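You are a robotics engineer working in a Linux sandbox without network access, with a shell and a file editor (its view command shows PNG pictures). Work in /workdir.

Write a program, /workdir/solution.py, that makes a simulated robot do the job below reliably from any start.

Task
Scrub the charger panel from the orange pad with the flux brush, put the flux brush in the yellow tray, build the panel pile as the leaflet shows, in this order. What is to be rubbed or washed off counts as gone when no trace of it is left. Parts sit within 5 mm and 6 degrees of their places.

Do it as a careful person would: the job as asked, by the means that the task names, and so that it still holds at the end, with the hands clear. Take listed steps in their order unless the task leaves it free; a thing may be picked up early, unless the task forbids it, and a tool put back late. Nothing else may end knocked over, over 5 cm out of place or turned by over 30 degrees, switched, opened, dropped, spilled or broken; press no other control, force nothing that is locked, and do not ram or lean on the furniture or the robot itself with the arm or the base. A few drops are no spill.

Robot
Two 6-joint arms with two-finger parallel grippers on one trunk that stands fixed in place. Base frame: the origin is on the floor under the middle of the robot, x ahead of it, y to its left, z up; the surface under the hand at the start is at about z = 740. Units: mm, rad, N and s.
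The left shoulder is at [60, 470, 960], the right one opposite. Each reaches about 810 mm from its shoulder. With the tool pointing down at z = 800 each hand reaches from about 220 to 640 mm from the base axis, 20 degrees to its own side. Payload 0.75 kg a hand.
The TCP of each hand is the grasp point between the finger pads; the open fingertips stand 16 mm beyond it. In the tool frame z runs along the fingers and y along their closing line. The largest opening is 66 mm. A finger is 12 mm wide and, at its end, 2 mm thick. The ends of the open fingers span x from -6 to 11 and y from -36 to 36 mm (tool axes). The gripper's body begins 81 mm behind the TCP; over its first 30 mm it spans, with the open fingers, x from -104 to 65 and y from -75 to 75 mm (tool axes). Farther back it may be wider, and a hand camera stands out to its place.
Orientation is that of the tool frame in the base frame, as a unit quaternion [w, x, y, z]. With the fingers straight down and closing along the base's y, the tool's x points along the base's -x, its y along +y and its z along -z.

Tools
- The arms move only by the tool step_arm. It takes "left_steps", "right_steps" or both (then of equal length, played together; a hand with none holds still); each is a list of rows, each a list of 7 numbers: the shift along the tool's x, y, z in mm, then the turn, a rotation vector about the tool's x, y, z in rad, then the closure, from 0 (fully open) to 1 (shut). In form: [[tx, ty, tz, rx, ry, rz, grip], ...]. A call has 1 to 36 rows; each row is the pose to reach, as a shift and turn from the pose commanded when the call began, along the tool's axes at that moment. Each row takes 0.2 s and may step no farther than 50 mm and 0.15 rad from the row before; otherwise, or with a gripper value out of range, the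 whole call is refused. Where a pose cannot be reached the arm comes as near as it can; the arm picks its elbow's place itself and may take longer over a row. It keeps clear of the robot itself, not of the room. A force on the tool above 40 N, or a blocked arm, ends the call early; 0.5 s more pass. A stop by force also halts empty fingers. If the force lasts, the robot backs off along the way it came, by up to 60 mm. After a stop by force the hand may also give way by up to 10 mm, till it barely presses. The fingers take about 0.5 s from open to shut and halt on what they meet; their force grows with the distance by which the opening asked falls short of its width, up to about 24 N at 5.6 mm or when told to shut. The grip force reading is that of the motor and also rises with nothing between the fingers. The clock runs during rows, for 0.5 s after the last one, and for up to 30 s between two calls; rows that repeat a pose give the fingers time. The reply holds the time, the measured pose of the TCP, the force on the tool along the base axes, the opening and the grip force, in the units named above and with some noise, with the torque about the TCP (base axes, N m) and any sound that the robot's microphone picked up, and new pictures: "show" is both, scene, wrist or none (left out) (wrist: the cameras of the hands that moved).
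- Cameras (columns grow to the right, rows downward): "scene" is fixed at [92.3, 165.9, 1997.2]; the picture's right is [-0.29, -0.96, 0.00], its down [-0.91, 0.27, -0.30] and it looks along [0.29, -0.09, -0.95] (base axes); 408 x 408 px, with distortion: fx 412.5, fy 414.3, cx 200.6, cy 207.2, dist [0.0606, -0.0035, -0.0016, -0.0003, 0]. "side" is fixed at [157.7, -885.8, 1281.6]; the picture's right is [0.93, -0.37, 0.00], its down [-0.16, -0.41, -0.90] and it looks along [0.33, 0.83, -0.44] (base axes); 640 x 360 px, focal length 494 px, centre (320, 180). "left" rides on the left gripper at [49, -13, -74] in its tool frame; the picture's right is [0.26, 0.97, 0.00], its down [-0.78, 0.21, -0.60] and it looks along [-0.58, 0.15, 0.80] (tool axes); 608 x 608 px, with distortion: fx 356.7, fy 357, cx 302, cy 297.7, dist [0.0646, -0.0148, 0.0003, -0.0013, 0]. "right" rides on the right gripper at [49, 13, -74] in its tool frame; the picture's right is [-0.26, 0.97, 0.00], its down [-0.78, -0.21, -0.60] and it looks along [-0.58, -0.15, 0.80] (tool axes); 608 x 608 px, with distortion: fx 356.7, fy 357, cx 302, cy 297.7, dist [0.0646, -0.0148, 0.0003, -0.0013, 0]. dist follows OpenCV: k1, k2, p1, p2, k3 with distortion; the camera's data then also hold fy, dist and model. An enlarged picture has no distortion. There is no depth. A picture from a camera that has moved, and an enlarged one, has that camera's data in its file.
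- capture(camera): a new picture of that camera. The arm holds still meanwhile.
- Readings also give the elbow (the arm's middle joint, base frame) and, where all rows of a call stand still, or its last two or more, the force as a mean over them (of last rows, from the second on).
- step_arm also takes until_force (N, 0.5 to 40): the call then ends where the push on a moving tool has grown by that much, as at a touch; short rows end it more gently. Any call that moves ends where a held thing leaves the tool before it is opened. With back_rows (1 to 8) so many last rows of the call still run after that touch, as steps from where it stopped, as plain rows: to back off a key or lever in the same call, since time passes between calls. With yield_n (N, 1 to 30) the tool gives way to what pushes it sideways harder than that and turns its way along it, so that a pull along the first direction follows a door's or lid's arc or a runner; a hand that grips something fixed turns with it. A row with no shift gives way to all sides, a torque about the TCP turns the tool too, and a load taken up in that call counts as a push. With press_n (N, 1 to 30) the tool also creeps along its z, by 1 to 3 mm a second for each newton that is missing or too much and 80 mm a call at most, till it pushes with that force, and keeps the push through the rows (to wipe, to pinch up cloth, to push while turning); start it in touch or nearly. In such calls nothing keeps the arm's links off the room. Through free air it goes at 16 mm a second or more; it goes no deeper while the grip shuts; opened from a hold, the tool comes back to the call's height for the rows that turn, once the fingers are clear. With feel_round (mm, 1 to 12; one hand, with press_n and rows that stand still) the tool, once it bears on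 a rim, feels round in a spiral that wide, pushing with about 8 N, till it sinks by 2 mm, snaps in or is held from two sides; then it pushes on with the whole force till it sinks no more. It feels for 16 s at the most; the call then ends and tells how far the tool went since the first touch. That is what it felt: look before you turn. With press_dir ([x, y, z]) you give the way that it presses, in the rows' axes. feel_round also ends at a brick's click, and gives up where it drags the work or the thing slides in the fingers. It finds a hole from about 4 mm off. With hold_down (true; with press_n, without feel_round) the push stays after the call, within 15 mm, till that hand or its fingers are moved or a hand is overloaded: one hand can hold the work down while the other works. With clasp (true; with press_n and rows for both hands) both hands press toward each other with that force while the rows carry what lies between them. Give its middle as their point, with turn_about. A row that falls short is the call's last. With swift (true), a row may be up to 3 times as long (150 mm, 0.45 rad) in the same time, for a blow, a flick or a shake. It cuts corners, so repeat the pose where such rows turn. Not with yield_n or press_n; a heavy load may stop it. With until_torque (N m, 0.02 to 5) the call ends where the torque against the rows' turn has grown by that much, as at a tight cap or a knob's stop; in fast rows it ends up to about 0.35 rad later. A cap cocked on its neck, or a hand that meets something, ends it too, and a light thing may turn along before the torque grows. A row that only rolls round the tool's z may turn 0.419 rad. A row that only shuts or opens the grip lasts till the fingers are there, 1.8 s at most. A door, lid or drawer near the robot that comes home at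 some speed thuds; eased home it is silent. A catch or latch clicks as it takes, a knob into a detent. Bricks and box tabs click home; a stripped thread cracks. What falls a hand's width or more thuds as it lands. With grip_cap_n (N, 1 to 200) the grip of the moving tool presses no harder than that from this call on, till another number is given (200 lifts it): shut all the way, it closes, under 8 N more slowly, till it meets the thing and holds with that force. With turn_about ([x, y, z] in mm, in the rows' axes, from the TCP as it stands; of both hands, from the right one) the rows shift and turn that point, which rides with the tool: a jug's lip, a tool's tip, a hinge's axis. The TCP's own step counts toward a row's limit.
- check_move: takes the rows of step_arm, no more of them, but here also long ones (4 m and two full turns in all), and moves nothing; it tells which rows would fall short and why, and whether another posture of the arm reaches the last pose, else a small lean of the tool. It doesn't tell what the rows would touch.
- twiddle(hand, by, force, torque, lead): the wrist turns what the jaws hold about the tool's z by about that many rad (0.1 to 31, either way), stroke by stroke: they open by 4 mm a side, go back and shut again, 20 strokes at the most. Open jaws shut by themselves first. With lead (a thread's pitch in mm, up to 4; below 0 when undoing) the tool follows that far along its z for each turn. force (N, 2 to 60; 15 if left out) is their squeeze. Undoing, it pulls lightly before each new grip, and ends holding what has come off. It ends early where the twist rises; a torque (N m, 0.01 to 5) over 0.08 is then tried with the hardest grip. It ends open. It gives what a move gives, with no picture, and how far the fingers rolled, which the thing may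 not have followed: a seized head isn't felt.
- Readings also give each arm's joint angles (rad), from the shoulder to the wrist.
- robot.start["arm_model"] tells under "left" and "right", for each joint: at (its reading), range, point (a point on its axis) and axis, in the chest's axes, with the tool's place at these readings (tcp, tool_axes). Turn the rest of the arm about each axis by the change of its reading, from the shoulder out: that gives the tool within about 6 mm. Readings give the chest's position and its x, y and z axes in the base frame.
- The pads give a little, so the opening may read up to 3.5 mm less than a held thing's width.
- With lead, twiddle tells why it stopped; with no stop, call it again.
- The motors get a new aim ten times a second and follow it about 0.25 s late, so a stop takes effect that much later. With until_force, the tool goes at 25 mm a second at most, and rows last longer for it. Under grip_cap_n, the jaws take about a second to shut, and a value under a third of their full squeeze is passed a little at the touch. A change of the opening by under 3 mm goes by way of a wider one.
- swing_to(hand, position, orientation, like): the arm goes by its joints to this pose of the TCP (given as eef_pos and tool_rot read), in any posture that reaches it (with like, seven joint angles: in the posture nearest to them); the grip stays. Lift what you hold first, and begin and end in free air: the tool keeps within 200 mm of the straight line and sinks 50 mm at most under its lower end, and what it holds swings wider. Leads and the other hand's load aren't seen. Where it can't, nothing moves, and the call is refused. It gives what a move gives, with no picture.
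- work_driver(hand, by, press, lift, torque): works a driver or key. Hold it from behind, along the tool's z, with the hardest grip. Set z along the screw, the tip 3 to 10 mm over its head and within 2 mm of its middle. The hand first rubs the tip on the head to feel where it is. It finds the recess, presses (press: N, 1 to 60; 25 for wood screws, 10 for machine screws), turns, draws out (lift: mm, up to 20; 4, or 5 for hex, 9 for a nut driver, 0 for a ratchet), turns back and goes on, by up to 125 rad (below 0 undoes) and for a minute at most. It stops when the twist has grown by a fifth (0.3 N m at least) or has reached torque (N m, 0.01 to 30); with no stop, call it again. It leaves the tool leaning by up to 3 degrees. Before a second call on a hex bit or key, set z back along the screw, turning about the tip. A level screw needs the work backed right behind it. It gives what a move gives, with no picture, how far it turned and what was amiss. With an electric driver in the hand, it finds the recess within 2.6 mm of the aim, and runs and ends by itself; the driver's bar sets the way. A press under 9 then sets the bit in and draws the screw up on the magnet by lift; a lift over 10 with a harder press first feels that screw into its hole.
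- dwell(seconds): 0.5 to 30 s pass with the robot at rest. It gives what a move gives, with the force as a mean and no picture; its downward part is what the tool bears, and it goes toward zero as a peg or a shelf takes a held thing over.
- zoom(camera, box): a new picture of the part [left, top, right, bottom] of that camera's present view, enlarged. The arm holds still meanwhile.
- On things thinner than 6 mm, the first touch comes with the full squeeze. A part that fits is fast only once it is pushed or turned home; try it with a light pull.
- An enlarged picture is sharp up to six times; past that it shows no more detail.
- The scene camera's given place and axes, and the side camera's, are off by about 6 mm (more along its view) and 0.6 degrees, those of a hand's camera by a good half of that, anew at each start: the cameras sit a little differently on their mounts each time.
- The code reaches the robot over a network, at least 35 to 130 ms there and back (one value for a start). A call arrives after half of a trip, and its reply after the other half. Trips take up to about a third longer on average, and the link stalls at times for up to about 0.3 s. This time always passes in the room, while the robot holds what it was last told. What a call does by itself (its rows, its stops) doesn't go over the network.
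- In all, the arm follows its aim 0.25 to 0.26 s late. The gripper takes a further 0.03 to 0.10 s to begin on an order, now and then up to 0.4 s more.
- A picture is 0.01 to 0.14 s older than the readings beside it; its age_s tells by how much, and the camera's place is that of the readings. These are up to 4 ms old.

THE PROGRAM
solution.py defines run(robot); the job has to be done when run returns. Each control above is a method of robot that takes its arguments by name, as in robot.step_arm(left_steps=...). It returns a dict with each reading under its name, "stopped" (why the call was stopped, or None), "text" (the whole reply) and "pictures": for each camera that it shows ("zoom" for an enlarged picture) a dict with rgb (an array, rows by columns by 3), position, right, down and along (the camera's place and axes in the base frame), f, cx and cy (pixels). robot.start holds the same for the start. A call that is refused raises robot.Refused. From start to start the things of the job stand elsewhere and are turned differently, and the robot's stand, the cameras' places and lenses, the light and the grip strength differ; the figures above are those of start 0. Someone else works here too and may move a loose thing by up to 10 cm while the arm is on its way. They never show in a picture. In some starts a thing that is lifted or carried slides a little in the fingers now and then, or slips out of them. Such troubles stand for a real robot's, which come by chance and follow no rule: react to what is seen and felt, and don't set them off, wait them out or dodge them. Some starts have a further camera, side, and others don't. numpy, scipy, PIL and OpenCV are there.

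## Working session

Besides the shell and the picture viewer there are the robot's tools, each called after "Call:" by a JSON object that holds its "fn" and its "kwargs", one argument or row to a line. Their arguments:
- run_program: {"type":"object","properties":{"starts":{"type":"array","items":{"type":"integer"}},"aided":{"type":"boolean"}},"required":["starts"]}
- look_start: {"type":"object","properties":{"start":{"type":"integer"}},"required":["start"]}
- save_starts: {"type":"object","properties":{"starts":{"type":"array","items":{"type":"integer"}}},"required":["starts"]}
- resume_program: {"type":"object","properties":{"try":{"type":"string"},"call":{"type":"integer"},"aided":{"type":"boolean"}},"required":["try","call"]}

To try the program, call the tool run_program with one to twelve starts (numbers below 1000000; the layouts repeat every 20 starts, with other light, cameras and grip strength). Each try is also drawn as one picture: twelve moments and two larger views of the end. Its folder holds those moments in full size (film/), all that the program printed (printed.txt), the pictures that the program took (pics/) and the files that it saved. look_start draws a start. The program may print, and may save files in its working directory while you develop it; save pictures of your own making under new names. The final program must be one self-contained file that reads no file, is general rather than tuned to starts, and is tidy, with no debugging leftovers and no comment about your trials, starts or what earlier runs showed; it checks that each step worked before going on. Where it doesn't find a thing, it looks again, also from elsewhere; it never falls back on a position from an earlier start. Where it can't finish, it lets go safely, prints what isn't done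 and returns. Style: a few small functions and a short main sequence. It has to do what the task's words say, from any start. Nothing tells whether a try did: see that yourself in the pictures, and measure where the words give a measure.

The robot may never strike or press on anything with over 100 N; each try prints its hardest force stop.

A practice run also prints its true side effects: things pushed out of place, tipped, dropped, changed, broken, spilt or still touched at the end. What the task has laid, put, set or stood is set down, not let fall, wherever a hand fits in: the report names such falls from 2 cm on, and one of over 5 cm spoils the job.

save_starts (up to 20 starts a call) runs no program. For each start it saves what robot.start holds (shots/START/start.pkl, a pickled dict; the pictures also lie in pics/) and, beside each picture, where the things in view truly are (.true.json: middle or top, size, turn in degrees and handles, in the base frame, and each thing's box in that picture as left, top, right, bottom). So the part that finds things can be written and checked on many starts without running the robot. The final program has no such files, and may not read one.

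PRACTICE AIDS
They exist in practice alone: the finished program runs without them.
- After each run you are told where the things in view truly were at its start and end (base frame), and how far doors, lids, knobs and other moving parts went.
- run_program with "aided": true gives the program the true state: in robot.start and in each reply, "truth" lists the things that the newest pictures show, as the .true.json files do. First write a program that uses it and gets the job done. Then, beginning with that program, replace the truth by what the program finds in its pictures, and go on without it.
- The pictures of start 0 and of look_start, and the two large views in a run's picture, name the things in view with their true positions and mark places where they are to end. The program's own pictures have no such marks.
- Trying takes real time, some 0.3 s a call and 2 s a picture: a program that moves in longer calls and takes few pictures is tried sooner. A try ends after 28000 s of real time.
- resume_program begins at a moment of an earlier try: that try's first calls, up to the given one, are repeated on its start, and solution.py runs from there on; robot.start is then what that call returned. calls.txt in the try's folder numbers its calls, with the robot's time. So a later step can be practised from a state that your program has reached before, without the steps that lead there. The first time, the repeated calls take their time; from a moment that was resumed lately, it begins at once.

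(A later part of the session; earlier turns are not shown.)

```bash
cd /workdir && cat src/a_*.py src/b_*.py
```

```text
import itertools
from dataclasses import dataclass, replace

import cv2
import numpy as np
from scipy.optimize import least_squares
from scipy.spatial.transform import Rotation

BENCH = 740.0
DEG = np.pi / 180
UP = np.array([0.0, 0.0, 1.0])


class Trouble(Exception):
    """A step did not work."""


# ---------------------------------------------------------------- poses

def rot(vector):
    return cv2.Rodrigues(np.asarray(vector, float))[0]


def pose(shift=(0, 0, 0), turn=(0, 0, 0)):
    T = np.eye(4)
    T[:3, :3], T[:3, 3] = rot(turn), shift
    return T


def flat(x, y, yaw, z=BENCH):
    return pose((x, y, z), (0, 0, yaw))


def axes(point, z, y):
    """The frame at a point with this z axis and a y axis as near to the given one as can be."""
    z = np.asarray(z, float) / np.linalg.norm(z)
    x = np.cross(y, z) / np.linalg.norm(np.cross(y, z))
    return np.vstack([np.c_[x, np.cross(z, x), z, point], [0, 0, 0, 1]])


def inv(T):
    return np.linalg.inv(T)


def twist(T):
    """Shift and rotation vector of a pose."""
    return np.r_[T[:3, 3], Rotation.from_matrix(T[:3, :3]).as_rotvec()]


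def apply(T, points):
    return np.asarray(points, float) @ T[:3, :3].T + T[:3, 3]


def yaw_of(T):
    return np.arctan2(T[1, 0], T[0, 0])


def raised(T, height):
    return pose((0, 0, height)) @ T


def distance(A, B):
    return np.linalg.norm(A[:3, 3] - B[:3, 3])


def spread(mm, degrees):
    return np.r_[np.broadcast_to(mm, 3), np.broadcast_to(degrees, 3) * DEG].astype(float)


# ---------------------------------------------------------------- what the things look like

TEAL, BLACK = (25, 100, 120), (34, 36, 42)
BOARD, PANEL, LAYER, FLOOR, TRAY, PAD = 1.6, 17.6, 18.2, 6.0, 4.0, 5.0
THICK = {'separator': 2.0, 'cover': 4.0}


@dataclass
class Model:
    parts: list        # coloured prisms, to draw it
    marks: list        # points that show well in a picture
    blocks: list       # boxes (low corner, high corner) to keep clear of
    back: tuple = ()   # further parts, and other marks, for a view of its underside


@dataclass(eq=False)
class Thing:
    kind: str
    T: np.ndarray

    @property
    def model(self):
        return MODELS[self.kind]

    def seen_from(self, C):
        """The parts to draw and the marks to look for."""
        if self.model.back and (C - self.T)[:3, 3] @ self.T[:3, 2] < 0:
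            return self.model.parts + self.model.back[0], self.model.back[1]
        return self.model.parts, self.model.marks

    def shell(self, gap=25):
        """Points all over the outside of the thing, in its own frame."""
        return np.array([point for low, high in self.model.blocks for point in itertools.product(
            *(np.linspace(a, b, 2 + int((b - a) / gap)) for a, b in zip(low, high)))])


def rect(x, y, length, width):
    return np.array([[-1, -1], [1, -1], [1, 1], [-1, 1]]) * [length / 2, width / 2] + [x, y]


def disc(x, y, radius):
    angles = np.arange(12) * np.pi / 6
    return np.c_[np.cos(angles), np.sin(angles)] * radius + [x, y]


def level(outline, z):
    return np.c_[outline, np.full(len(outline), z)]


def prism(outline, low, high, top, side=None, bottom=None, lean=(0, 0)):
    corners = np.r_[level(outline, low), level(np.add(outline, lean), high)]
    return corners, top, side or top, bottom or side or top


def rim(outline, z, gap):
    """Evenly spaced points round an outline."""
    return [point for a, b in zip(level(outline, z), np.roll(level(outline, z), -1, 0))
            for point in np.linspace(a, b, max(1, round(np.linalg.norm(b - a) / gap)), endpoint=False)]


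def panel_back(x):
    """The chips on the solder side of one board."""
    large = [(-7.2, 22.3, 6.2, 4.4), (11.8, 20.4, 4.6, 4.6), (5.4, -30, 4.4, 3.4)]
    small = [(-11, 32), (-7.5, 32), (-4, 32), (-14, 28), (-14, 25), (1, 28), (7.5, 26), (15, 27), (1.5, 21), (0, 16), (-13.5, 14), (-10, 13),
             (-6.5, 12), (-3, 13), (7, 14), (10.5, 13), (14, 14), (12, 9), (-11.5, 7.5), (-7, 6), (-2, 7.5), (-3, 3), (-4, -9), (2.5, -9), (6, -10),
             (9, -14), (-10, -12), (-10, -15.5), (-10, -18.5), (-10, -22), (-14.5, -14), (-14.5, -20), (-4.5, -19), (0, -23), (-5, -25), (-11, -31)]
    chips = [rect(*chip) + [x, 0] for chip in large + [(*at, 2, 2) for at in small]]
    return [prism(chip, -0.4, -0.2, (50, 62, 70)) for chip in chips], [(x + dx, y, -0.4) for dx, y, *_ in large + small[1::8]]


def panel_model():
    dark, slot = (45, 48, 52), (15, 50, 60)
    parts = [prism(rect(0, 0, 160, 86), 0, BOARD, (170, 170, 138), (110, 110, 85), (45, 185, 200))]
    marks = rim(rect(0, 0, 160, 86), BOARD / 2, 27)
    back = [], list(marks)
    for x in (-60, -20, 20, 60):
        parts += [prism(rect(x + 3, -8, 14, 20), BOARD, 5, dark),
                  prism(rect(x + 3, -8, 18.4, 16), 3, 15, (75, 88, 55)),
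                  prism(rect(x + 3, -8, 16, 14), 15, 15.5, dark),
                  prism(rect(x + 3, -8, 10.8, 10.6), 15.5, 16.4, (200, 215, 130)),
                  prism(rect(x - 14.5, -7, 4.6, 6.5), BOARD, 5, dark),
                  prism(rect(x, 15.5, 9.4, 6.6), BOARD, 5, dark)]
        marks += [(x + 3 + dx, -8 + dy, 16.4) for dx in (-5.4, 5.4) for dy in (-5.3, 5.3)]
        marks += [(x - 14.5, -7, 5), (x, 15.5, 5), (x + 15.5, 1, 10), (x + 15.5, -7.5, 10), (x - 1.5, -28.5, 10)]
        for dx, y, radius, height, sleeve in ((-10, -31.1, 4.9, 14.6, (35, 105, 95)), (2, 27, 4.9, 17.1, (62, 62, 82)),
                                              (12.9, 21, 4.9, 17.1, (62, 62, 82)), (-10, 16, 2.5, 9.6, (62, 70, 85))):
            parts += [prism(disc(x + dx, y, radius), BOARD, height - 0.1, sleeve),
                      prism(disc(x + dx, y, radius * 0.7), height - 0.1, height, (175, 190, 212))]
            marks.append((x + dx, y, height))
        parts += [prism(rect(x + dx, y, 2.8, 5.8), 4, 10, (35, 85, 170)) for dx, y in ((15.5, 1), (15.5, -7.5), (-1.5, -28.5))]
        cuts, ends = [rect(x - 10.8, 35, 8, 2.8)], [(x + 20, y) for y in (-35, -11, 37) if x < 60]
        if ends:
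            cuts += [rect(x + 20, -23, 2, 24), [(x + 19.7, -5), (x + 20.3, -5), (x + 21.5, 37), (x + 18.5, 37)]]
        parts += [prism(cut, BOARD, BOARD + 0.1, slot) for cut in cuts]
        marks += [(*end, BOARD) for end in ends]
        chips, spots = panel_back(x)
        back = back[0] + chips + [prism(cut, -0.1, 0, slot) for cut in cuts], back[1] + spots + [(*end, 0) for end in ends]
    return Model(parts, marks, [((-80, -43, 0), (80, 43, PANEL))], back)


def carrier_model():
    parts = [prism(rect(0, 0, 216, 202), 0, FLOOR, (48, 48, 55), BLACK),
             prism(rect(0, -96, 62, 4.5), FLOOR, FLOOR + 0.1, (150, 150, 155))]
    marks, blocks = rim(rect(0, 0, 216, 202), FLOOR / 2, 18), [((-108, -101, 0), (108, 101, FLOOR))]
    for sx, sy in itertools.product((-1, 1), repeat=2):
        for wing, flare in ((rect(92.5 * sx, 96.5 * sy, 25, 3), (0, 4 * sy)), (rect(103.5 * sx, 85.5 * sy, 3, 25), (4 * sx, 0))):
            parts += [prism(wing, z, z + 16, BLACK) for z in (FLOOR, 20, 36, 52)] + [prism(wing, 68, 76, BLACK, lean=flare)]
            both = np.r_[wing, wing + flare]
            blocks.append(((*both.min(0), 0), (*both.max(0), 76)))
    return Model(parts, marks, blocks)


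def brush_model():
    spine = np.array([(-91, 24.5), (-5, 6), (17, -9), (26, -11.7), (92, -11.7)])
    half = np.array([[0, 6.2], [0, 6.6], [0, 6], [0, 5], [0, 5]])
    parts = [prism(rect(57, -24, 61, 15.5), -4, 4, (40, 42, 46))]
    for share, top, colour in ((1, 2, (26, 32, 38)), (0.6, 6, (58, 64, 72))):
        low, high = spine - half * share, spine + half * share
        parts += [prism([low[i], low[i + 1], high[i + 1], high[i]], top - 4, top, colour) for i in range(4)]
    bristles = [(26.3, -21), (26.3, -32), (87.5, -32), (87.5, -21), (92, -16)]
    marks = rim(np.r_[(spine - half)[:3], bristles, (spine + half)[::-1]], 0, 10)
    return Model(parts, marks, [((-91, 8, -7), (-45, 31, 7)), ((-45, -16, -7), (26, 20, 7)), ((26, -31.5, -7), (92, -7, 7))])


def tray_model():
    walls = [rect(s * 50, 0, 4, 236) for s in (-1, 1)] + [rect(0, s * 117.5, 101, 4) for s in (-1, 1)]
    parts = [prism(rect(0, 0, 100, 235), 0, TRAY, (185, 165, 25))] + [prism(w, 0, 20, (200, 180, 40), (150, 130, 20)) for w in walls]
    return Model(parts, rim(rect(0, 0, 105, 240), 20, 25), [((*w.min(0), 0), (*w.max(0), 20)) for w in walls] + [((-50, -117, 0), (50, 117, 1))])


def holder_model():
    prongs = [rect(x + dx, y, 3, 22) for x in (-40, 0, 40) for dx in (-4, 4) for y in (-66, 66)]
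    parts = [prism(rect(0, 0, 104, 180), 0, 5, (80, 90, 108))] + [prism(p, 5, 45, (70, 82, 95)) for p in prongs]
    return Model(parts, rim(rect(0, 0, 104, 180), 5, 30), [((-52, -90, 0), (52, 90, 45))])


def slab_model(length, width, low, high, face, edge, gap=22):
    outline = rect(0, 0, length, width)
    return Model([prism(outline, low, high, face, edge, face)], rim(outline, (low + high) / 2, gap),
                 [((-length / 2, -width / 2, low), (length / 2, width / 2, high))])


MODELS = {'panel': panel_model(), 'carrier': carrier_model(), 'brush': brush_model(), 'tray': tray_model(),
          'holder': holder_model(), 'pad': slab_model(190, 100, 0, PAD, (160, 80, 42), (120, 60, 30)),
          'separator': slab_model(200, 186, -1, 1, (150, 170, 192), (185, 200, 220)),
          'cover': slab_model(200, 186, -2, 2, (110, 98, 75), (150, 135, 110)),
          'leaflet': slab_model(420, 297, -3, 0, (175, 185, 195), (175, 185, 195), 40)}
ON_ITS_SIDE = pose((0, 0, 7))
PARTS_DOWN = pose((0, 0, PANEL), (np.pi, 0, 0))
RESTING = {'panel': [np.eye(4), PARTS_DOWN], 'brush': [ON_ITS_SIDE, ON_ITS_SIDE @ pose(turn=(np.pi, 0, 0))],
           'separator': [pose((0, 0, 1))], 'cover': [pose((0, 0, 2))]}
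LEANING = pose((0, 67.5, 132), (63 * DEG, 0, 0))
RACK = [('holder', np.eye(4))] + [(kind, axes((x + 93 * tilt, 0, 98), (1, 0, -tilt), (0, 0, 1))) for kind, x, tilt in
                                  (('separator', 40, 0.033), ('separator', 0, 0.033), ('cover', -40, 0.0))]
```

Call:
{"fn": "resume_program", "kwargs": {
  "try": "024_start2",
  "call": 302,
  "aided": true
}}

```text
start 2: the program ran to its end; ended at 741 s after 108 calls; force stops 0; side effects: none; picture: runs/025_start2/film.png
truly, at the start (base frame, mm): flux brush middle [251.0, -192.0, 747.0], turned 90.0 degrees; charger panel middle [286.0, 70.0, 754.0], turned 94.0 degrees; yellow tray top [493.0, -335.0, 744.0], turned -90.0 degrees; panel carrier middle [480.0, 93.0, 778.0], turned -96.0 degrees; charger panel middle [390.0, -156.0, 749.0], turned -88.0 degrees; charger panel middle [563.0, -167.0, 749.0], turned -85.0 degrees; separator sheet middle [547.0, 447.0, 838.0], turned 5.0 degrees; charger panel middle [275.0, 306.0, 749.0], turned -102.0 degrees; charger panel middle [419.0, 322.0, 749.0], turned -104.0 degrees; separator sheet middle [544.0, 487.0, 838.0], turned 5.0 degrees; charger panel middle [565.0, 318.0, 749.0], turned -82.0 degrees; cardboard cover middle [540.0, 530.0, 838.0], turned 5.0 degrees; orange pad middle [286.0, 70.0, 742.0], turned -88.0 degrees; sheet holder middle [544.0, 490.0, 762.0], turned -85.0 degrees; leaflet middle [749.0, 123.0, 873.0], turned -87.0 degrees
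truly, at the end (base frame, mm): flux brush middle [498.0, -336.0, 751.0], turned 179.0 degrees; charger panel middle [434.0, 98.0, 796.0], turned -96.0 degrees; yellow tray top [493.0, -335.0, 744.0], turned -90.0 degrees; panel carrier middle [480.0, 93.0, 778.0], turned -96.0 degrees; charger panel middle [435.0, 96.0, 775.0], turned -96.0 degrees; charger panel middle [522.0, 89.0, 796.0], turned -96.0 degrees; separator sheet middle [479.0, 94.0, 765.0], turned -96.0 degrees; charger panel middle [434.0, 98.0, 755.0], turned -96.0 degrees; charger panel middle [524.0, 89.0, 775.0], turned -96.0 degrees; separator sheet middle [478.0, 93.0, 785.0], turned 84.0 degrees; charger panel middle [526.0, 89.0, 755.0], turned -95.0 degrees; cardboard cover middle [448.0, 96.0, 813.0], turned -95.0 degrees
truly, parts that move: bottom right small parts cabinet drawer slides from 0 (shut) to 125 (open) mm: 0 at the start, 0 to 0 on the way, 0 at the end; bottom left small parts cabinet drawer slides from 0 (shut) to 125 (open) mm: 0 at the start, 0 to 0 on the way, 0 at the end; bottom second small parts cabinet drawer slides from 0 (shut) to 125 (open) mm: 0 at the start, 0 to 0 on the way, 0 at the end; bottom third small parts cabinet drawer slides from 0 (shut) to 125 (open) mm: 0 at the start, 0 to 0 on the way, 0 at the end
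.0], 180.0, 0), ('char', [-0.8, 46.2, 15.0], 1.0, 0)]
===== step 11 t=680.1 calls=59 cpu=15 wall=16:32:28
left Pinch(point=(0, 93, 0), inward=(0, -1, 0), span=172, depth=22, angle=np.float64(0.0), side=-1) 14.999999999999998 22.0
look 17 cover 13/14 [ 0.7 -1.4  0.   0.   0.1 -1.2]
at sheet t=690 off [ 0.2  0.7  0.6  0.1 -0.1 -0. ] F [-1.4, -0.4, 3.6]
width 2.9
look 18 carrier 20/21 [ 0.3 -0.4 -0.   0.  -0.  -0.1]
look 19 cover 31/32 [ 0.8 -0.1 -0.5 -0.2 -0.4 -0. ]
above t=705 off [ 0.4  0.5 -0.5 -0.   0.1 -0.1] F [3.7, -9.3, -8.2]
down t=707 off [ 0.  -0.4 -0.5 -0.1 -0.  -0.1] F [-1.7, 6.9, 5.0]
down t=708 off [-0.7 -1.   0.  -0.1  0.1 -0.1] F [-2.8, 7.1, 5.0]
last t=711 off [0.1 0.7 0.2 0.  0.  0. ] F [2.5, -7.4, -9.2]
snap 20
look 21 carrier 25/53 [-8.7  0.7  0.  -0.   0.   0.5]
Trouble: the cover does not lie in the carrier.
look 22 carrier 26/54 [-8.7  0.7  0.  -0.   0.   0.5]
look 23 holder 17/18 [-1.1 -0.2 -0.  -0.   0.  -0.7]
look 24 tray 27/27 [ 0. -0. -0.  0.  0.  0.]
look 25 pad 28/28 [ 0.1  0.  -0.  -0.   0.  -1.5]
look 26 brush 43/44 [-0.2 -0.  -0.  -0.   0.  -0.1]
look 27 cover 23/34 [-8.6  2.4 -0.   0.   0.   0.3]
look 28 carrier 45/233 [0. 0. 0. 0. 0. 0.]
look 29 carrier 22/244 [0. 0. 0. 0. 0. 0.]
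look 30 carrier 33/242 [0. 0. 0. 0. 0. 0.]
look 31 carrier 10/245 [0. 0. 0. 0. 0. 0.]
look 32 carrier 18/229 [0. 0. 0. 0. 0. 0.]
look 33 carrier 18/251 [0. 0. 0. 0. 0. 0.]
look 34 carrier 36/212 [0. 0. 0. 0. 0. 0.]
look 35 carrier 15/243 [0. 0. 0. 0. 0. 0.]
look 36 carrier 31/212 [0. 0. 0. 0. 0. 0.]
look 37 carrier 20/210 [0. 0. 0. 0. 0. 0.]
Trouble: the carrier was not found again.
look 38 carrier 30/49 [-8.7  1.   0.  -0.   0.   0.5]
look 39 holder 17/18 [ 0. -0. -0. -0.  0. -0.]
look 40 tray 27/27 [-0. -0. -0.  0.  0.  0.]
look 41 pad 28/28 [-0. -0. -0. -0.  0. -0.]
look 42 brush 43/44 [ 0.  0. -0. -0.  0. -0.]
look 43 cover 21/34 [ 0.   0.2 -0.  -0.   0.  -0.3]
look 44 carrier 30/49 [-0.  0.  0. -0.  0.  0.]
look 45 cover 21/34 [-0.1 -0.  -0.  -0.   0.  -0. ]
off cover [-1.62  0.08  0.   -0.   -0.    0.6 ]
   TRUE carrier [480.0, 93.0, 778.0] -96.0 [('char', [-0.2, -46.3, 56.0], 0.0, 0), ('char', [1.7, -45.1, 35.0], 0.0, 0), ('char', [-0.4, 42.2, 56.0], 0.0, 0), ('sepa', [-0.9, -1.1, 25.0], 0.0, 180), ('char', [-0.2, -46.3, 15.0], 0.0, 0), ('char', [-0.6, 44.2, 35.0], 0.0, 0), ('sepa', [0.2, -2.0, 45.0], 180.0, 0), ('char', [-0.8, 46.2, 15.0], 1.0, 0), ('card', [0.4, -32.1, 73.0], 1.0, 176)]
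===== step 12 t=717.2 calls=108 cpu=41 wall=16:34:46
```

```bash
cd /workdir && cat src/c_*.py src/d_*.py
```

```text
# ---------------------------------------------------------------- seeing

@dataclass
class View:
    """A picture without distortion, its camera matrix and the camera's pose."""
    rgb: np.ndarray
    K: np.ndarray
    C: np.ndarray
    hidden: np.ndarray = None

    @classmethod
    def of(cls, picture, C, blockers=()):
        """Blockers are balls (x, y, z, radius) that stand in the way."""
        K = np.array([[picture['f'], 0, picture['cx']], [0, picture.get('fy', picture['f']), picture['cy']], [0, 0, 1]], float)
        rgb = np.asarray(picture['rgb'], np.uint8)
        maps = cv2.initUndistortRectifyMap(K, np.array(picture.get('dist', [0] * 5), float), None, K, rgb.shape[1::-1], cv2.CV_32FC2)
        view = cls(cv2.remap(rgb, maps[0], None, cv2.INTER_CUBIC), K, C)
        view.hidden = cv2.remap(np.zeros(rgb.shape[:2], np.uint8), maps[0], None, cv2.INTER_NEAREST, borderValue=1)
        for ball in blockers:
            depth = (ball[:3] - C[:3, 3]) @ C[:3, 2]
            if depth > ball[3] + 5:
                cv2.circle(view.hidden, view.pixels(ball[:3]).astype(int).tolist(), int(ball[3] * K[0, 0] / depth), 1, -1)
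        return view

    def pixels(self, points):
        local = (np.asarray(points) - self.C[:3, 3]) @ self.C[:3, :3]
        return local[..., :2] / np.maximum(local[..., 2:], 1) * self.K[[0, 1], [0, 1]] + self.K[:2, 2]

    def turned(self, C, K, size):
        """What a camera in the same place sees that is turned to C and has the matrix K."""
        H = K @ C[:3, :3].T @ self.C[:3, :3] @ inv(self.K)
        blur = max(0.01, 0.4 * self.K[0, 0] / K[0, 0])
        rgb = cv2.warpPerspective(cv2.GaussianBlur(self.rgb, (0, 0), blur), H, size, borderValue=TEAL)
        return View(rgb, K, C, cv2.warpPerspective(self.hidden, H, size, flags=cv2.INTER_NEAREST, borderValue=1))

    def facing(self, point, reach, step, along=None):
        """A square view round a point, `reach` mm to each side, `step` mm to the pixel."""
        C = axes(self.C[:3, 3], point - self.C[:3, 3] if along is None else along, self.C[:3, 1] if along is None else (0, -1, 0))
        local, size = apply(inv(C), point), int(2 * reach / step)
        f = local[2] / step
        K = np.array([[f, 0, size / 2 - local[0] / step], [0, f, size / 2 - local[1] / step], [0, 0, 1]])
        return self.turned(C, K, (size, size))


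def draw(view, things, fine=3):
    """The things as this camera would see them on the bench, and which of them each pixel shows (from 1)."""
    height, width = view.rgb.shape[:2]
    image, jobs = np.full((height * fine, width * fine, 4), (*TEAL, 0), np.uint8), []
    for number, thing in enumerate(things, 1):
        for corners, *colours in thing.seen_from(view.C)[0]:
            points = apply(thing.T, corners)
            offsets = points - view.C[:3, 3]
            if (offsets @ view.C[:3, 2]).min() > 5:
                jobs.append((round(thing.T[2, 3] + np.sign(thing.T[2, 2]) * corners[:, 2].mean(), 1), -np.linalg.norm(offsets.mean(0)), number, points, colours))
    for _, _, number, points, (top, side, bottom) in sorted(jobs, key=lambda job: job[:2]):
        corners = np.round(((view.pixels(points) + 0.5) * fine - 0.5) * 16).astype(np.int32)
        low, high = np.split(corners, 2)
        cv2.fillConvexPoly(image, cv2.convexHull(corners), (*side, number), shift=4)
        if cv2.contourArea(high, True) < 0:
            cv2.fillConvexPoly(image, high, (*top, number), shift=4)
        if cv2.contourArea(low, True) > 0:
            cv2.fillConvexPoly(image, low, (*bottom, number), shift=4)
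    rgb = cv2.resize(image[..., :3], (width, height), interpolation=cv2.INTER_AREA)
    return cv2.GaussianBlur(rgb, (0, 0), 0.7), image[fine // 2::fine, fine // 2::fine, 3]


def moved(things, D):
    return [replace(thing, T=D @ thing.T) for thing in things]


def likeness(view, things, margin=3):
    """How well a drawing of the things fits the picture at each shift; the middle of the map is no shift."""
    drawn, owner = draw(view, things, 2)
    mask = cv2.dilate((owner > 0).astype(np.uint8), np.ones((2 * margin + 1,) * 2))
    x, y, w, h = cv2.boundingRect(mask)
    if min(w, h) < 4:
        return np.zeros(owner.shape, np.float32)
    real = np.where(view.hidden[..., None] > 0, np.uint8(TEAL), view.rgb)
    rows, columns = owner.shape
    real = cv2.copyMakeBorder(real, *[max(rows, columns) // 2 + 1] * 4, cv2.BORDER_CONSTANT, value=TEAL)
    real = real[y + 1:y + h + rows, x + 1:x + w + columns].astype(np.float32)
    weight = mask[y:y + h, x:x + w].astype(np.float32)
    patch = drawn[y:y + h, x:x + w].astype(np.float32)
    patch = (patch - patch[weight > 0].mean(0)) * weight[..., None]
    sums = [cv2.matchTemplate(np.ascontiguousarray(layer), weight, cv2.TM_CCORR) for layer in (*cv2.split(real), (real ** 2).sum(2))]
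    variance = sums[3] - sum(s ** 2 for s in sums[:3]) / weight.sum()
    energy = (patch ** 2).sum()
    return cv2.matchTemplate(real, patch, cv2.TM_CCORR) / np.sqrt(energy * np.maximum(variance, 0.2 * energy))


def search(view, things, centre, reach, turns, step, along=None):
    """Rough matches, best first, as (score, motion): the things turn about the line of sight and shift across it."""
    size = max(np.linalg.norm(apply(t.T, t.shell()) - centre, axis=1).max() for t in things)
    small = view.facing(centre, reach + size, step, along)
    hub, found = pose(centre) @ pose(turn=twist(small.C)[3:]), []
    for turn in turns:
        spin = hub @ pose(turn=(0, 0, turn)) @ inv(hub)
        scores = likeness(small, moved(things, spin))
        for row, column in np.argwhere((scores > 0.25) & (scores == cv2.dilate(scores, np.ones((9, 9))))):
            shift = (np.array([column, row]) - len(scores) // 2) * step
            if np.abs(shift).max() <= reach:
                found.append((float(scores[row, column]), pose(hub[:3, :2] @ shift) @ spin))
    return sorted(found, key=lambda item: -item[0])


def detail(rgb):
    """A picture's sharp changes of colour and brightness, without its soft shadows."""
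    logs = np.log(np.float32(rgb) + 50)
    logs -= 0.7 * logs.mean(2, keepdims=True)
    return cv2.GaussianBlur(logs, (0, 0), 1.0) - cv2.GaussianBlur(logs, (0, 0), 3.8)


def match_patch(real, patch, reach):
    """Where a patch lies in a piece of picture, and a matrix that drops the direction in which it can't tell."""
    scores = cv2.matchTemplate(real, patch, cv2.TM_CCOEFF_NORMED)
    away = (np.mgrid[-reach:reach + 1, -reach:reach + 1] ** 2).sum(0) / reach ** 2
    row, column = np.unravel_index(np.argmax((scores - 0.03 * away)[1:-1, 1:-1]), (2 * reach - 1,) * 2)
    s = scores[row:row + 3, column:column + 3]
    if s[1, 1] < 0.45:
        return None
    mixed = (s[2, 2] + s[0, 0] - s[0, 2] - s[2, 0]) / 4
    bend = -np.array([[s[1, 2] + s[1, 0] - 2 * s[1, 1], mixed], [mixed, s[2, 1] + s[0, 1] - 2 * s[1, 1]]])
    finer = np.clip(np.linalg.pinv(bend, 0.1) @ [s[1, 2] - s[1, 0], s[2, 1] - s[0, 1]] / 2, -1, 1)
    slopes = np.reshape(np.gradient(patch.astype(float), axis=(1, 0)), (2, -1))
    strength, directions = np.linalg.eigh(slopes @ slopes.T)
    return finer + [column + 1 - reach, row + 1 - reach], (directions * np.sqrt(np.clip(strength / strength[1] * 1.15 - 0.15, 0, 1))).T


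def match(view, things, others, reach, half=9):
    """The marks found in the picture, as (thing's index, mark, pixel, weight), and how many were in sight."""
    drawn, owner = draw(view, things + others)
    pad, found, visible = half + reach, [], 0
    real, drawn = cv2.copyMakeBorder(detail(view.rgb), *[pad] * 4, cv2.BORDER_CONSTANT), detail(drawn)
    for index, thing in enumerate(things):
        marks = thing.seen_from(view.C)[1]
        for mark, pixel in zip(marks, view.pixels(apply(thing.T, marks))):
            x, y = np.round(pixel).astype(int)
            if not (half <= x < drawn.shape[1] - half and half <= y < drawn.shape[0] - half):
                continue
            window = np.s_[y - half:y + half + 1, x - half:x + half + 1]
            if view.hidden[window].any() or drawn[window].std() < 0.003 or index + 1 not in owner[y - 2:y + 3, x - 2:x + 3]:
                continue
            visible += 1
            hit = match_patch(real[y:y + 2 * pad + 1, x:x + 2 * pad + 1], drawn[window], reach)
            if hit:
                found.append((index, mark, pixel + hit[0], hit[1]))
    return [np.array(column) for column in zip(*found)], visible


def misses(view, poses, matches):
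    index, marks, pixels, weights = matches
    T = np.array(poses)[index]
    points = np.einsum('nij,nj->ni', T[:, :3, :3], marks) + T[:, :3, 3]
    return np.einsum('nij,nj->ni', weights, view.pixels(points) - pixels)


@dataclass
class Fit:
    D: np.ndarray            # the motion that takes the things to where they are seen
    matches: list = None
    good: int = 0
    visible: int = 0

    def holds(self, least=10, share=0.6):
        return self.good >= max(least, share * self.visible)


def fit(view, things, frame, sigma, others=(), start=np.eye(4), reaches=(10, 4, 3)):
    """Move the things together till their drawing fits the picture; sigma is their freedom along the frame's axes."""
    def motion(x):
        return frame @ pose(x[:3], x[3:]) @ back

    def errors(x):
        D = motion(x)
        return misses(view, [D @ thing.T for thing in things], matches)

    back = inv(frame)
    x = twist(back @ start @ frame)
    for reach in reaches:
        matches, visible = match(view, moved(things, motion(x)), list(others), reach)
        if not matches:
            return Fit(motion(x), visible=visible)
        for slack in (reach, reach / 2, 2, 1, 1):
            trust = 2 / np.sqrt(1 + (errors(x) ** 2).sum(1, keepdims=True) / slack ** 2)
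            at, *beside = [np.r_[(errors(y) * trust).ravel(), y / sigma] for y in x + np.eye(7, 6, -1) * 1e-5]
            x = x - np.linalg.lstsq((beside - at).T / 1e-5, at, rcond=None)[0]
    good = np.linalg.norm(errors(x), axis=1) < 2.8
    return Fit(motion(x), [column[good] for column in matches], int(good.sum()), visible)


# ---------------------------------------------------------------- the arms

SIDE = {'left': 1.0, 'right': -1.0}
UPPER_ARM, CRANK, FOREARM, HAND = 305.85, 0.19595, 300.0, 199.7
LOW = np.array([-2.0, -1.5, 0.50, -2.9, 0.22, -2.9])
HIGH = np.array([2.2, 1.19, 2.8, 2.9, 2.08, 2.9])
SLACK = np.array([0.1, 0.025, 0.15, 0.1, 0.1, 0.1])
PARKED = np.array([1.85, -0.8, 2.25, 0.0, 1.6, 0.6])
FRICTION = np.array([2.0, 13.0, 6.0, 3.5, 4.0, 3.0]) / 1000
LEVER = np.array([550.0, 550.0, 400.0, 200.0, 200.0, 100.0])
WIDE = 66.0


def turns(axis, angles):
    """A stack of rotations about the y (1) or z (2) axis."""
    R = np.tile(np.eye(3), (len(angles), 1, 1))
    i, j = (axis + 1) % 3, (axis + 2) % 3
    R[:, i, i] = R[:, j, j] = np.cos(angles)
    R[:, j, i], R[:, i, j] = np.sin(angles), -np.sin(angles)
    return R


def links(hand, q):
    """Shoulder, elbows, wrists and tool poses for a stack of joint vectors."""
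    q = np.atleast_2d(q) * [-SIDE[hand], 1, 1, -SIDE[hand], 1, -SIDE[hand]]
    shoulder, waist = np.array([60, 470 * SIDE[hand], 960]), turns(2, q[:, 0])
    elbow = shoulder + UPPER_ARM * (waist @ turns(1, q[:, 1] + CRANK))[:, :, 2]
    forearm = waist @ turns(1, q[:, 1] + q[:, 2])
    wrist, T = elbow + FOREARM * forearm[:, :, 2], np.tile(np.eye(4), (len(q), 1, 1))
    T[:, :3, :3] = forearm @ turns(2, q[:, 3]) @ turns(1, q[:, 4]) @ turns(2, q[:, 5])
    T[:, :3, 3] = wrist + HAND * T[:, :3, 2]
    return shoulder, elbow, wrist, T


def forward(hand, q):
    return links(hand, q)[3][0]


def inverse(hand, T, slack=0.0):
    """The joints that put the tool at T, or None."""
    way = T[:3, 3] - HAND * T[:3, 2] - [60, 470 * SIDE[hand], 960]
    length, heading, sign = np.linalg.norm(way), np.arctan2(way[1], way[0]), -SIDE[hand]
    bend = np.arccos(np.clip((length ** 2 - UPPER_ARM ** 2 - FOREARM ** 2) / (2 * UPPER_ARM * FOREARM), -1, 1))
    lift = np.arccos(way[2] / length) - np.arctan2(FOREARM * np.sin(bend), UPPER_ARM + FOREARM * np.cos(bend))
    M = (rot((0, 0, heading)) @ rot((0, lift + bend, 0))).T @ T[:3, :3]
    q = np.array([sign * heading, lift - CRANK, bend + CRANK, sign * np.arctan2(M[1, 2], M[0, 2]),
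                  np.arccos(np.clip(M[2, 2], -1, 1)), sign * np.arctan2(M[2, 1], -M[2, 0])])
    return q if np.all(q > LOW - slack) and np.all(q < HIGH + slack) else None


def finger_balls(opening):
    return np.array([(x + sx * wide, sy * (opening / 2 + out), z, radius) for sx in (-1, 1) for sy in (-1, 1)
                     for x, wide, out, z, radius in ((2.5, 3, 1, 13, 3), (2, 5, 2, 7, 3.5), (2, 7, 3.5, 0, 4), (2, 9, 5.5, -9, 5),
                                                     (1, 11, 8, -19, 6), (1, 14, 10, -30, 8), (0, 16, 12, -44, 10), (0, 14, 14, -62, 12))])


def body_balls(hand):
    rail = [(x, y, z, 8) for x in (-14, 14) for y in np.linspace(-69, 69, 9) for z in (-87, -101)]
    lens = [(55, -14.5 * SIDE[hand], -86, 12), (35, -12 * SIDE[hand], -92, 8), (26, 25, -104, 7), (26, -25, -104, 7)]
    return np.array(rail + lens + [(-98, 0, -122, 25), (-72, 0, -130, 24), (-45, 0, -130, 18), (-10, 0, -123, 32), (0, 0, -160, 36)])


def gaps(balls, blocks):
    """For each set of balls, the least gap to any of the blocks (inverse poses, half sizes)."""
    back, half = blocks
    local = np.abs(np.einsum('bij,npj->npbi', back[:, :3, :3], balls[..., :3], optimize=True) + back[:, :3, 3]) - half
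    outside = np.linalg.norm(np.maximum(local, 0), axis=-1) + np.minimum(local.max(-1), 0)
    return (outside.min(-1) - balls[..., 3]).min(-1)


def between(A, B, mm=8.0, rad=0.04):
    """Poses on the straight way from A to B, without A."""
    turn = twist(inv(A) @ B)[3:]
    count = int(max(distance(A, B) / mm, np.linalg.norm(turn) / rad)) + 1
    return [pose((B[:3, 3] - A[:3, 3]) * k) @ A @ pose(turn=turn * k) for k in np.arange(1, count + 1) / count]


def joint_line(a, b, mm=25.0):
    return np.linspace(a, b, 2 + int(np.abs(b - a) @ LEVER / mm))


class Arm:
    def __init__(self, cell, hand):
        self.cell, self.hand = cell, hand
        self.errors = np.zeros(12)           # offsets of the six joints and of the camera on its mount
        self.mount = inv(self.read_pose()) @ camera_pose(cell.robot.start['pictures'][hand])
        self.sent = self.read_joints()
        self.bias, self.band = np.zeros(6), FRICTION.copy()
        self.heading = np.zeros(6)
        self.opening, self.width = WIDE, 0.0
        self.held = self.hold = self.in_hand = self.came_from = None

    def reading(self, name):
        return self.cell.reply[f'{self.hand}_{name}']

    def read_pose(self):
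        return pose(self.reading('eef_pos'), Rotation.from_quat(np.roll(self.reading('tool_rot'), -1)).as_rotvec())

    def read_joints(self):
        return np.delete(np.array(self.reading('joint angles'), float), 2)

    @property
    def q(self):
        return self.read_joints() + self.errors[:6]

    @property
    def tool(self):
        return forward(self.hand, self.q)

    def camera(self, joints, errors):
        return forward(self.hand, joints + errors[:6]) @ self.mount @ pose(errors[6:9], errors[9:])

    def balls(self, q, opening=None, load=None, skip=0):
        """The arm as balls (x, y, z, radius) for a stack of joint vectors, without the first `skip` rings of the fingers."""
        fingers = finger_balls(self.opening if opening is None else opening).reshape(4, -1, 4)[:, skip:].reshape(-1, 4)
        local = np.vstack([fingers, body_balls(self.hand)] + ([] if load is None else [level(load, 1.0)]))
        shoulder, elbow, wrist, T = links(self.hand, q)
        points = [np.einsum('nij,pj->npi', T[:, :3, :3], local[:, :3]) + T[:, None, :3, 3]]
        points += [(a + (b - a) * k)[:, None] for a, b in ((wrist, elbow), (elbow, shoulder)) for k in np.arange(6) / 6]
        radii = np.r_[local[:, 3], [36] * 6, [45] * 6]
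        return np.dstack([np.hstack(points), np.tile(radii, (len(T), 1))])

    def clearance(self, q, blocks, **how):
        """The least gap to the blocks or between the hand and its own arm, for a stack of joint vectors."""
        balls = self.balls(q, **how)
        hand, own = balls[:, :-14, None], balls[:, None, -10:]
        inner = (np.linalg.norm(hand[..., :3] - own[..., :3], axis=-1) - hand[..., 3] - own[..., 3]).min((1, 2))
        return np.minimum(gaps(balls, blocks), inner + 15)

    def load(self):
        return None if self.held is None else apply(self.in_hand, self.held.shell())

    def sag(self, q):
        reach = UPPER_ARM * np.sin(q[1] + CRANK) + FOREARM * np.sin(q[1] + q[2])
        return np.array([0, 3.2e-5 * reach, 0.0075, 0, 0, 0])

    def send(self, commands, openings):
        """Play joint commands as rows."""
        poses = links(self.hand, commands)[3]
        while len(poses):
            back, rows = inv(forward(self.hand, self.sent)), []
            while len(rows) < min(36, len(poses)) and (not rows or np.linalg.norm(rows[-1][3:6]) < 2.2):
                rows.append([*map(float, twist(back @ poses[len(rows)])), float(1 - openings[len(rows)] / WIDE)])
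            stopped = self.cell.call('step_arm', **{f'{self.hand}_steps': rows})['stopped']
            count = len(rows)
            self.sent, self.opening = commands[count - 1], openings[count - 1]
            if stopped:
                self.take_over()
                raise Trouble(f'the {self.hand} arm stopped: {stopped}')
            poses, commands, openings = poses[count:], commands[count:], openings[count:]

    def take_over(self):
        """Command the place where the arm stands, so that later rows start from a known pose."""
        self.sent, self.heading = self.read_joints() - self.sag(self.q), np.zeros(6)
        T = forward(self.hand, self.sent)
        self.cell.call('swing_to', hand=self.hand, position=T[:3, 3].tolist(), like=np.insert(self.sent, 2, 0).tolist(),
                       orientation=np.roll(Rotation.from_matrix(T[:3, :3]).as_quat(), 1).tolist())

    def follow(self, path, openings=None, pace=1.0, dead=0.25):
        """Go through joint vectors; each joint's command leads by its sag and its friction."""
        openings = np.broadcast_to(self.opening if openings is None else openings, len(path))
        commands, grips, turned = [self.sent], [self.opening], self.q
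        for q, opening in zip(path, openings):
            going = np.abs(q - turned) * LEVER > dead
            self.heading = np.where(going, np.sign(q - turned), self.heading)
            turned = np.where(going, q, turned)
            commands.append(q - self.errors[:6] - self.sag(q) + self.bias + self.heading * self.band)
            grips.append(opening)
        commands, poses = np.array(commands), links(self.hand, commands)[3]
        rows = [max(distance(a, b) / 42, np.linalg.norm(twist(inv(a) @ b)[3:]) / 0.115, np.abs(p - q).max() / 0.2, abs(wider) / 40) / pace + 1e-6
                for a, b, p, q, wider in zip(poses, poses[1:], commands, commands[1:], np.diff(grips))]
        clock = np.r_[0, np.cumsum(rows)]
        ticks = np.linspace(0, clock[-1], int(clock[-1]) + 2)[1:]
        ticks = np.r_[ticks, ticks[-1]]
        self.send(np.array([np.interp(ticks, clock, column) for column in commands.T]).T, np.interp(ticks, clock, grips))

    def learn(self):
        """Note how far the command leads each joint that has just come to rest in free air."""
        seen = self.sent - self.read_joints() + self.sag(self.q)
        news = np.clip(seen - self.bias - self.heading * self.band, -0.012, 0.012) * np.abs(self.heading)
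        self.bias = np.clip(self.bias + 0.55 * news, -0.02, 0.02)
        self.band = np.clip(self.band + 0.15 * news * self.heading, FRICTION / 2, FRICTION * 2)

    def settle(self, q, within=1.0, tries=5):
        for _ in range(tries):
            self.learn()
            off = twist(inv(self.tool) @ forward(self.hand, q))
            if np.linalg.norm(off[:3]) < within and np.linalg.norm(off[3:]) < within * 0.006:
                break
            still = np.abs(q - self.q) * LEVER < 0.4 * within
            self.heading[still] = 0
            self.follow([np.where(still, self.q, q)], dead=0.01)

    def glide(self, *poses, openings=None, pace=0.5, within=None):
        """Move the tool on straight lines; with `within`, correct it till it is that many mm from the last pose."""
        legs = [between(A, B) for A, B in zip((self.tool,) + poses, poses)]
        path = [inverse(self.hand, T, SLACK) for leg in legs for T in leg]
        if any(q is None for q in path) or np.abs(np.diff([self.q] + path, axis=0)).max() > 1:
            raise Trouble(f'the {self.hand} arm cannot reach')
        if openings is not None:
            openings = np.interp(np.arange(len(path)) + 1, np.cumsum([0] + [len(leg) for leg in legs]), [self.opening, *openings])
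        self.follow(path, openings, pace)
        if within:
            self.settle(path[-1], within)

    def grip(self, opening):
        self.send(np.array([self.sent] * 2), [opening] * 2)
        return self.reading('grip_width')

    def route(self, goal, margin=22):
        """Joint vectors on a free way to the goal, by way of as few random postures as it takes."""
        blocks, load, start = self.cell.blocks(self, [self.held], PANEL), self.load(), self.q
        ends = np.minimum(self.clearance([start, goal], blocks, load=load) - 2, margin)

        def free(a, b):
            path = joint_line(a, b)
            need = np.minimum(margin, np.minimum(*[gap + np.abs(path - end) @ LEVER / 25 for gap, end in zip(ends, (start, goal))]))
            return all(np.all(self.clearance(path[k::4], blocks, load=load) > need[k::4]) for k in range(min(4, len(path))))

        trees, rng = ([[start]], [[goal]]), np.random.default_rng(0)
        ways = [[start, goal]] if free(start, goal) else []
        for attempt in range(600):
            if ways and (len(ways[0]) == 2 or attempt > 25):
                break
            via = start + (goal - start) * rng.choice([0, 1, rng.random()]) + [0, -0.2, 0, 0, 0, 0]
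            via = np.clip(via + rng.normal(size=6) * [0.4, 0.4, 0.4, 0.6, 0.5, 0.8] * min(1.5, 0.3 + attempt / 60), LOW, HIGH)
            if self.clearance(via, blocks, load=load)[0] < margin:
                continue
            nearest = [[tree[0]] + sorted(tree[1:], key=lambda way: np.abs(way[-1] - via) @ LEVER)[:2] for tree in trees]
            grown = [next((way + [via] for way in near if free(way[-1], via)), None) for near in nearest]
            if all(grown):
                ways.append(grown[0] + grown[1][-2::-1])
            for tree, way in zip(trees, grown):
                tree += [way] if way else []
        if not ways:
            raise Trouble(f'no free way for the {self.hand} arm')
        way = min(ways, key=lambda way: (np.abs(np.diff(way, axis=0)) @ LEVER).sum())
        return np.vstack([joint_line(a, b, 15)[1:] for a, b in zip(way, way[1:])])

    def travel(self, goal, within=None, opening=None):
        """Go to a pose or a joint vector round whatever is in the way."""
        goal = goal if goal.ndim == 1 else inverse(self.hand, goal, SLACK)
        if goal is None:
            raise Trouble(f'the {self.hand} arm cannot reach')
        self.follow(self.route(goal), opening)
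        if within:
            self.settle(goal, within)

    def park(self):
        if np.abs(self.q - PARKED).max() > 0.15:
            self.travel(PARKED)


def camera_pose(picture):
    return axes(picture['position'], picture['along'], picture['down'])
```

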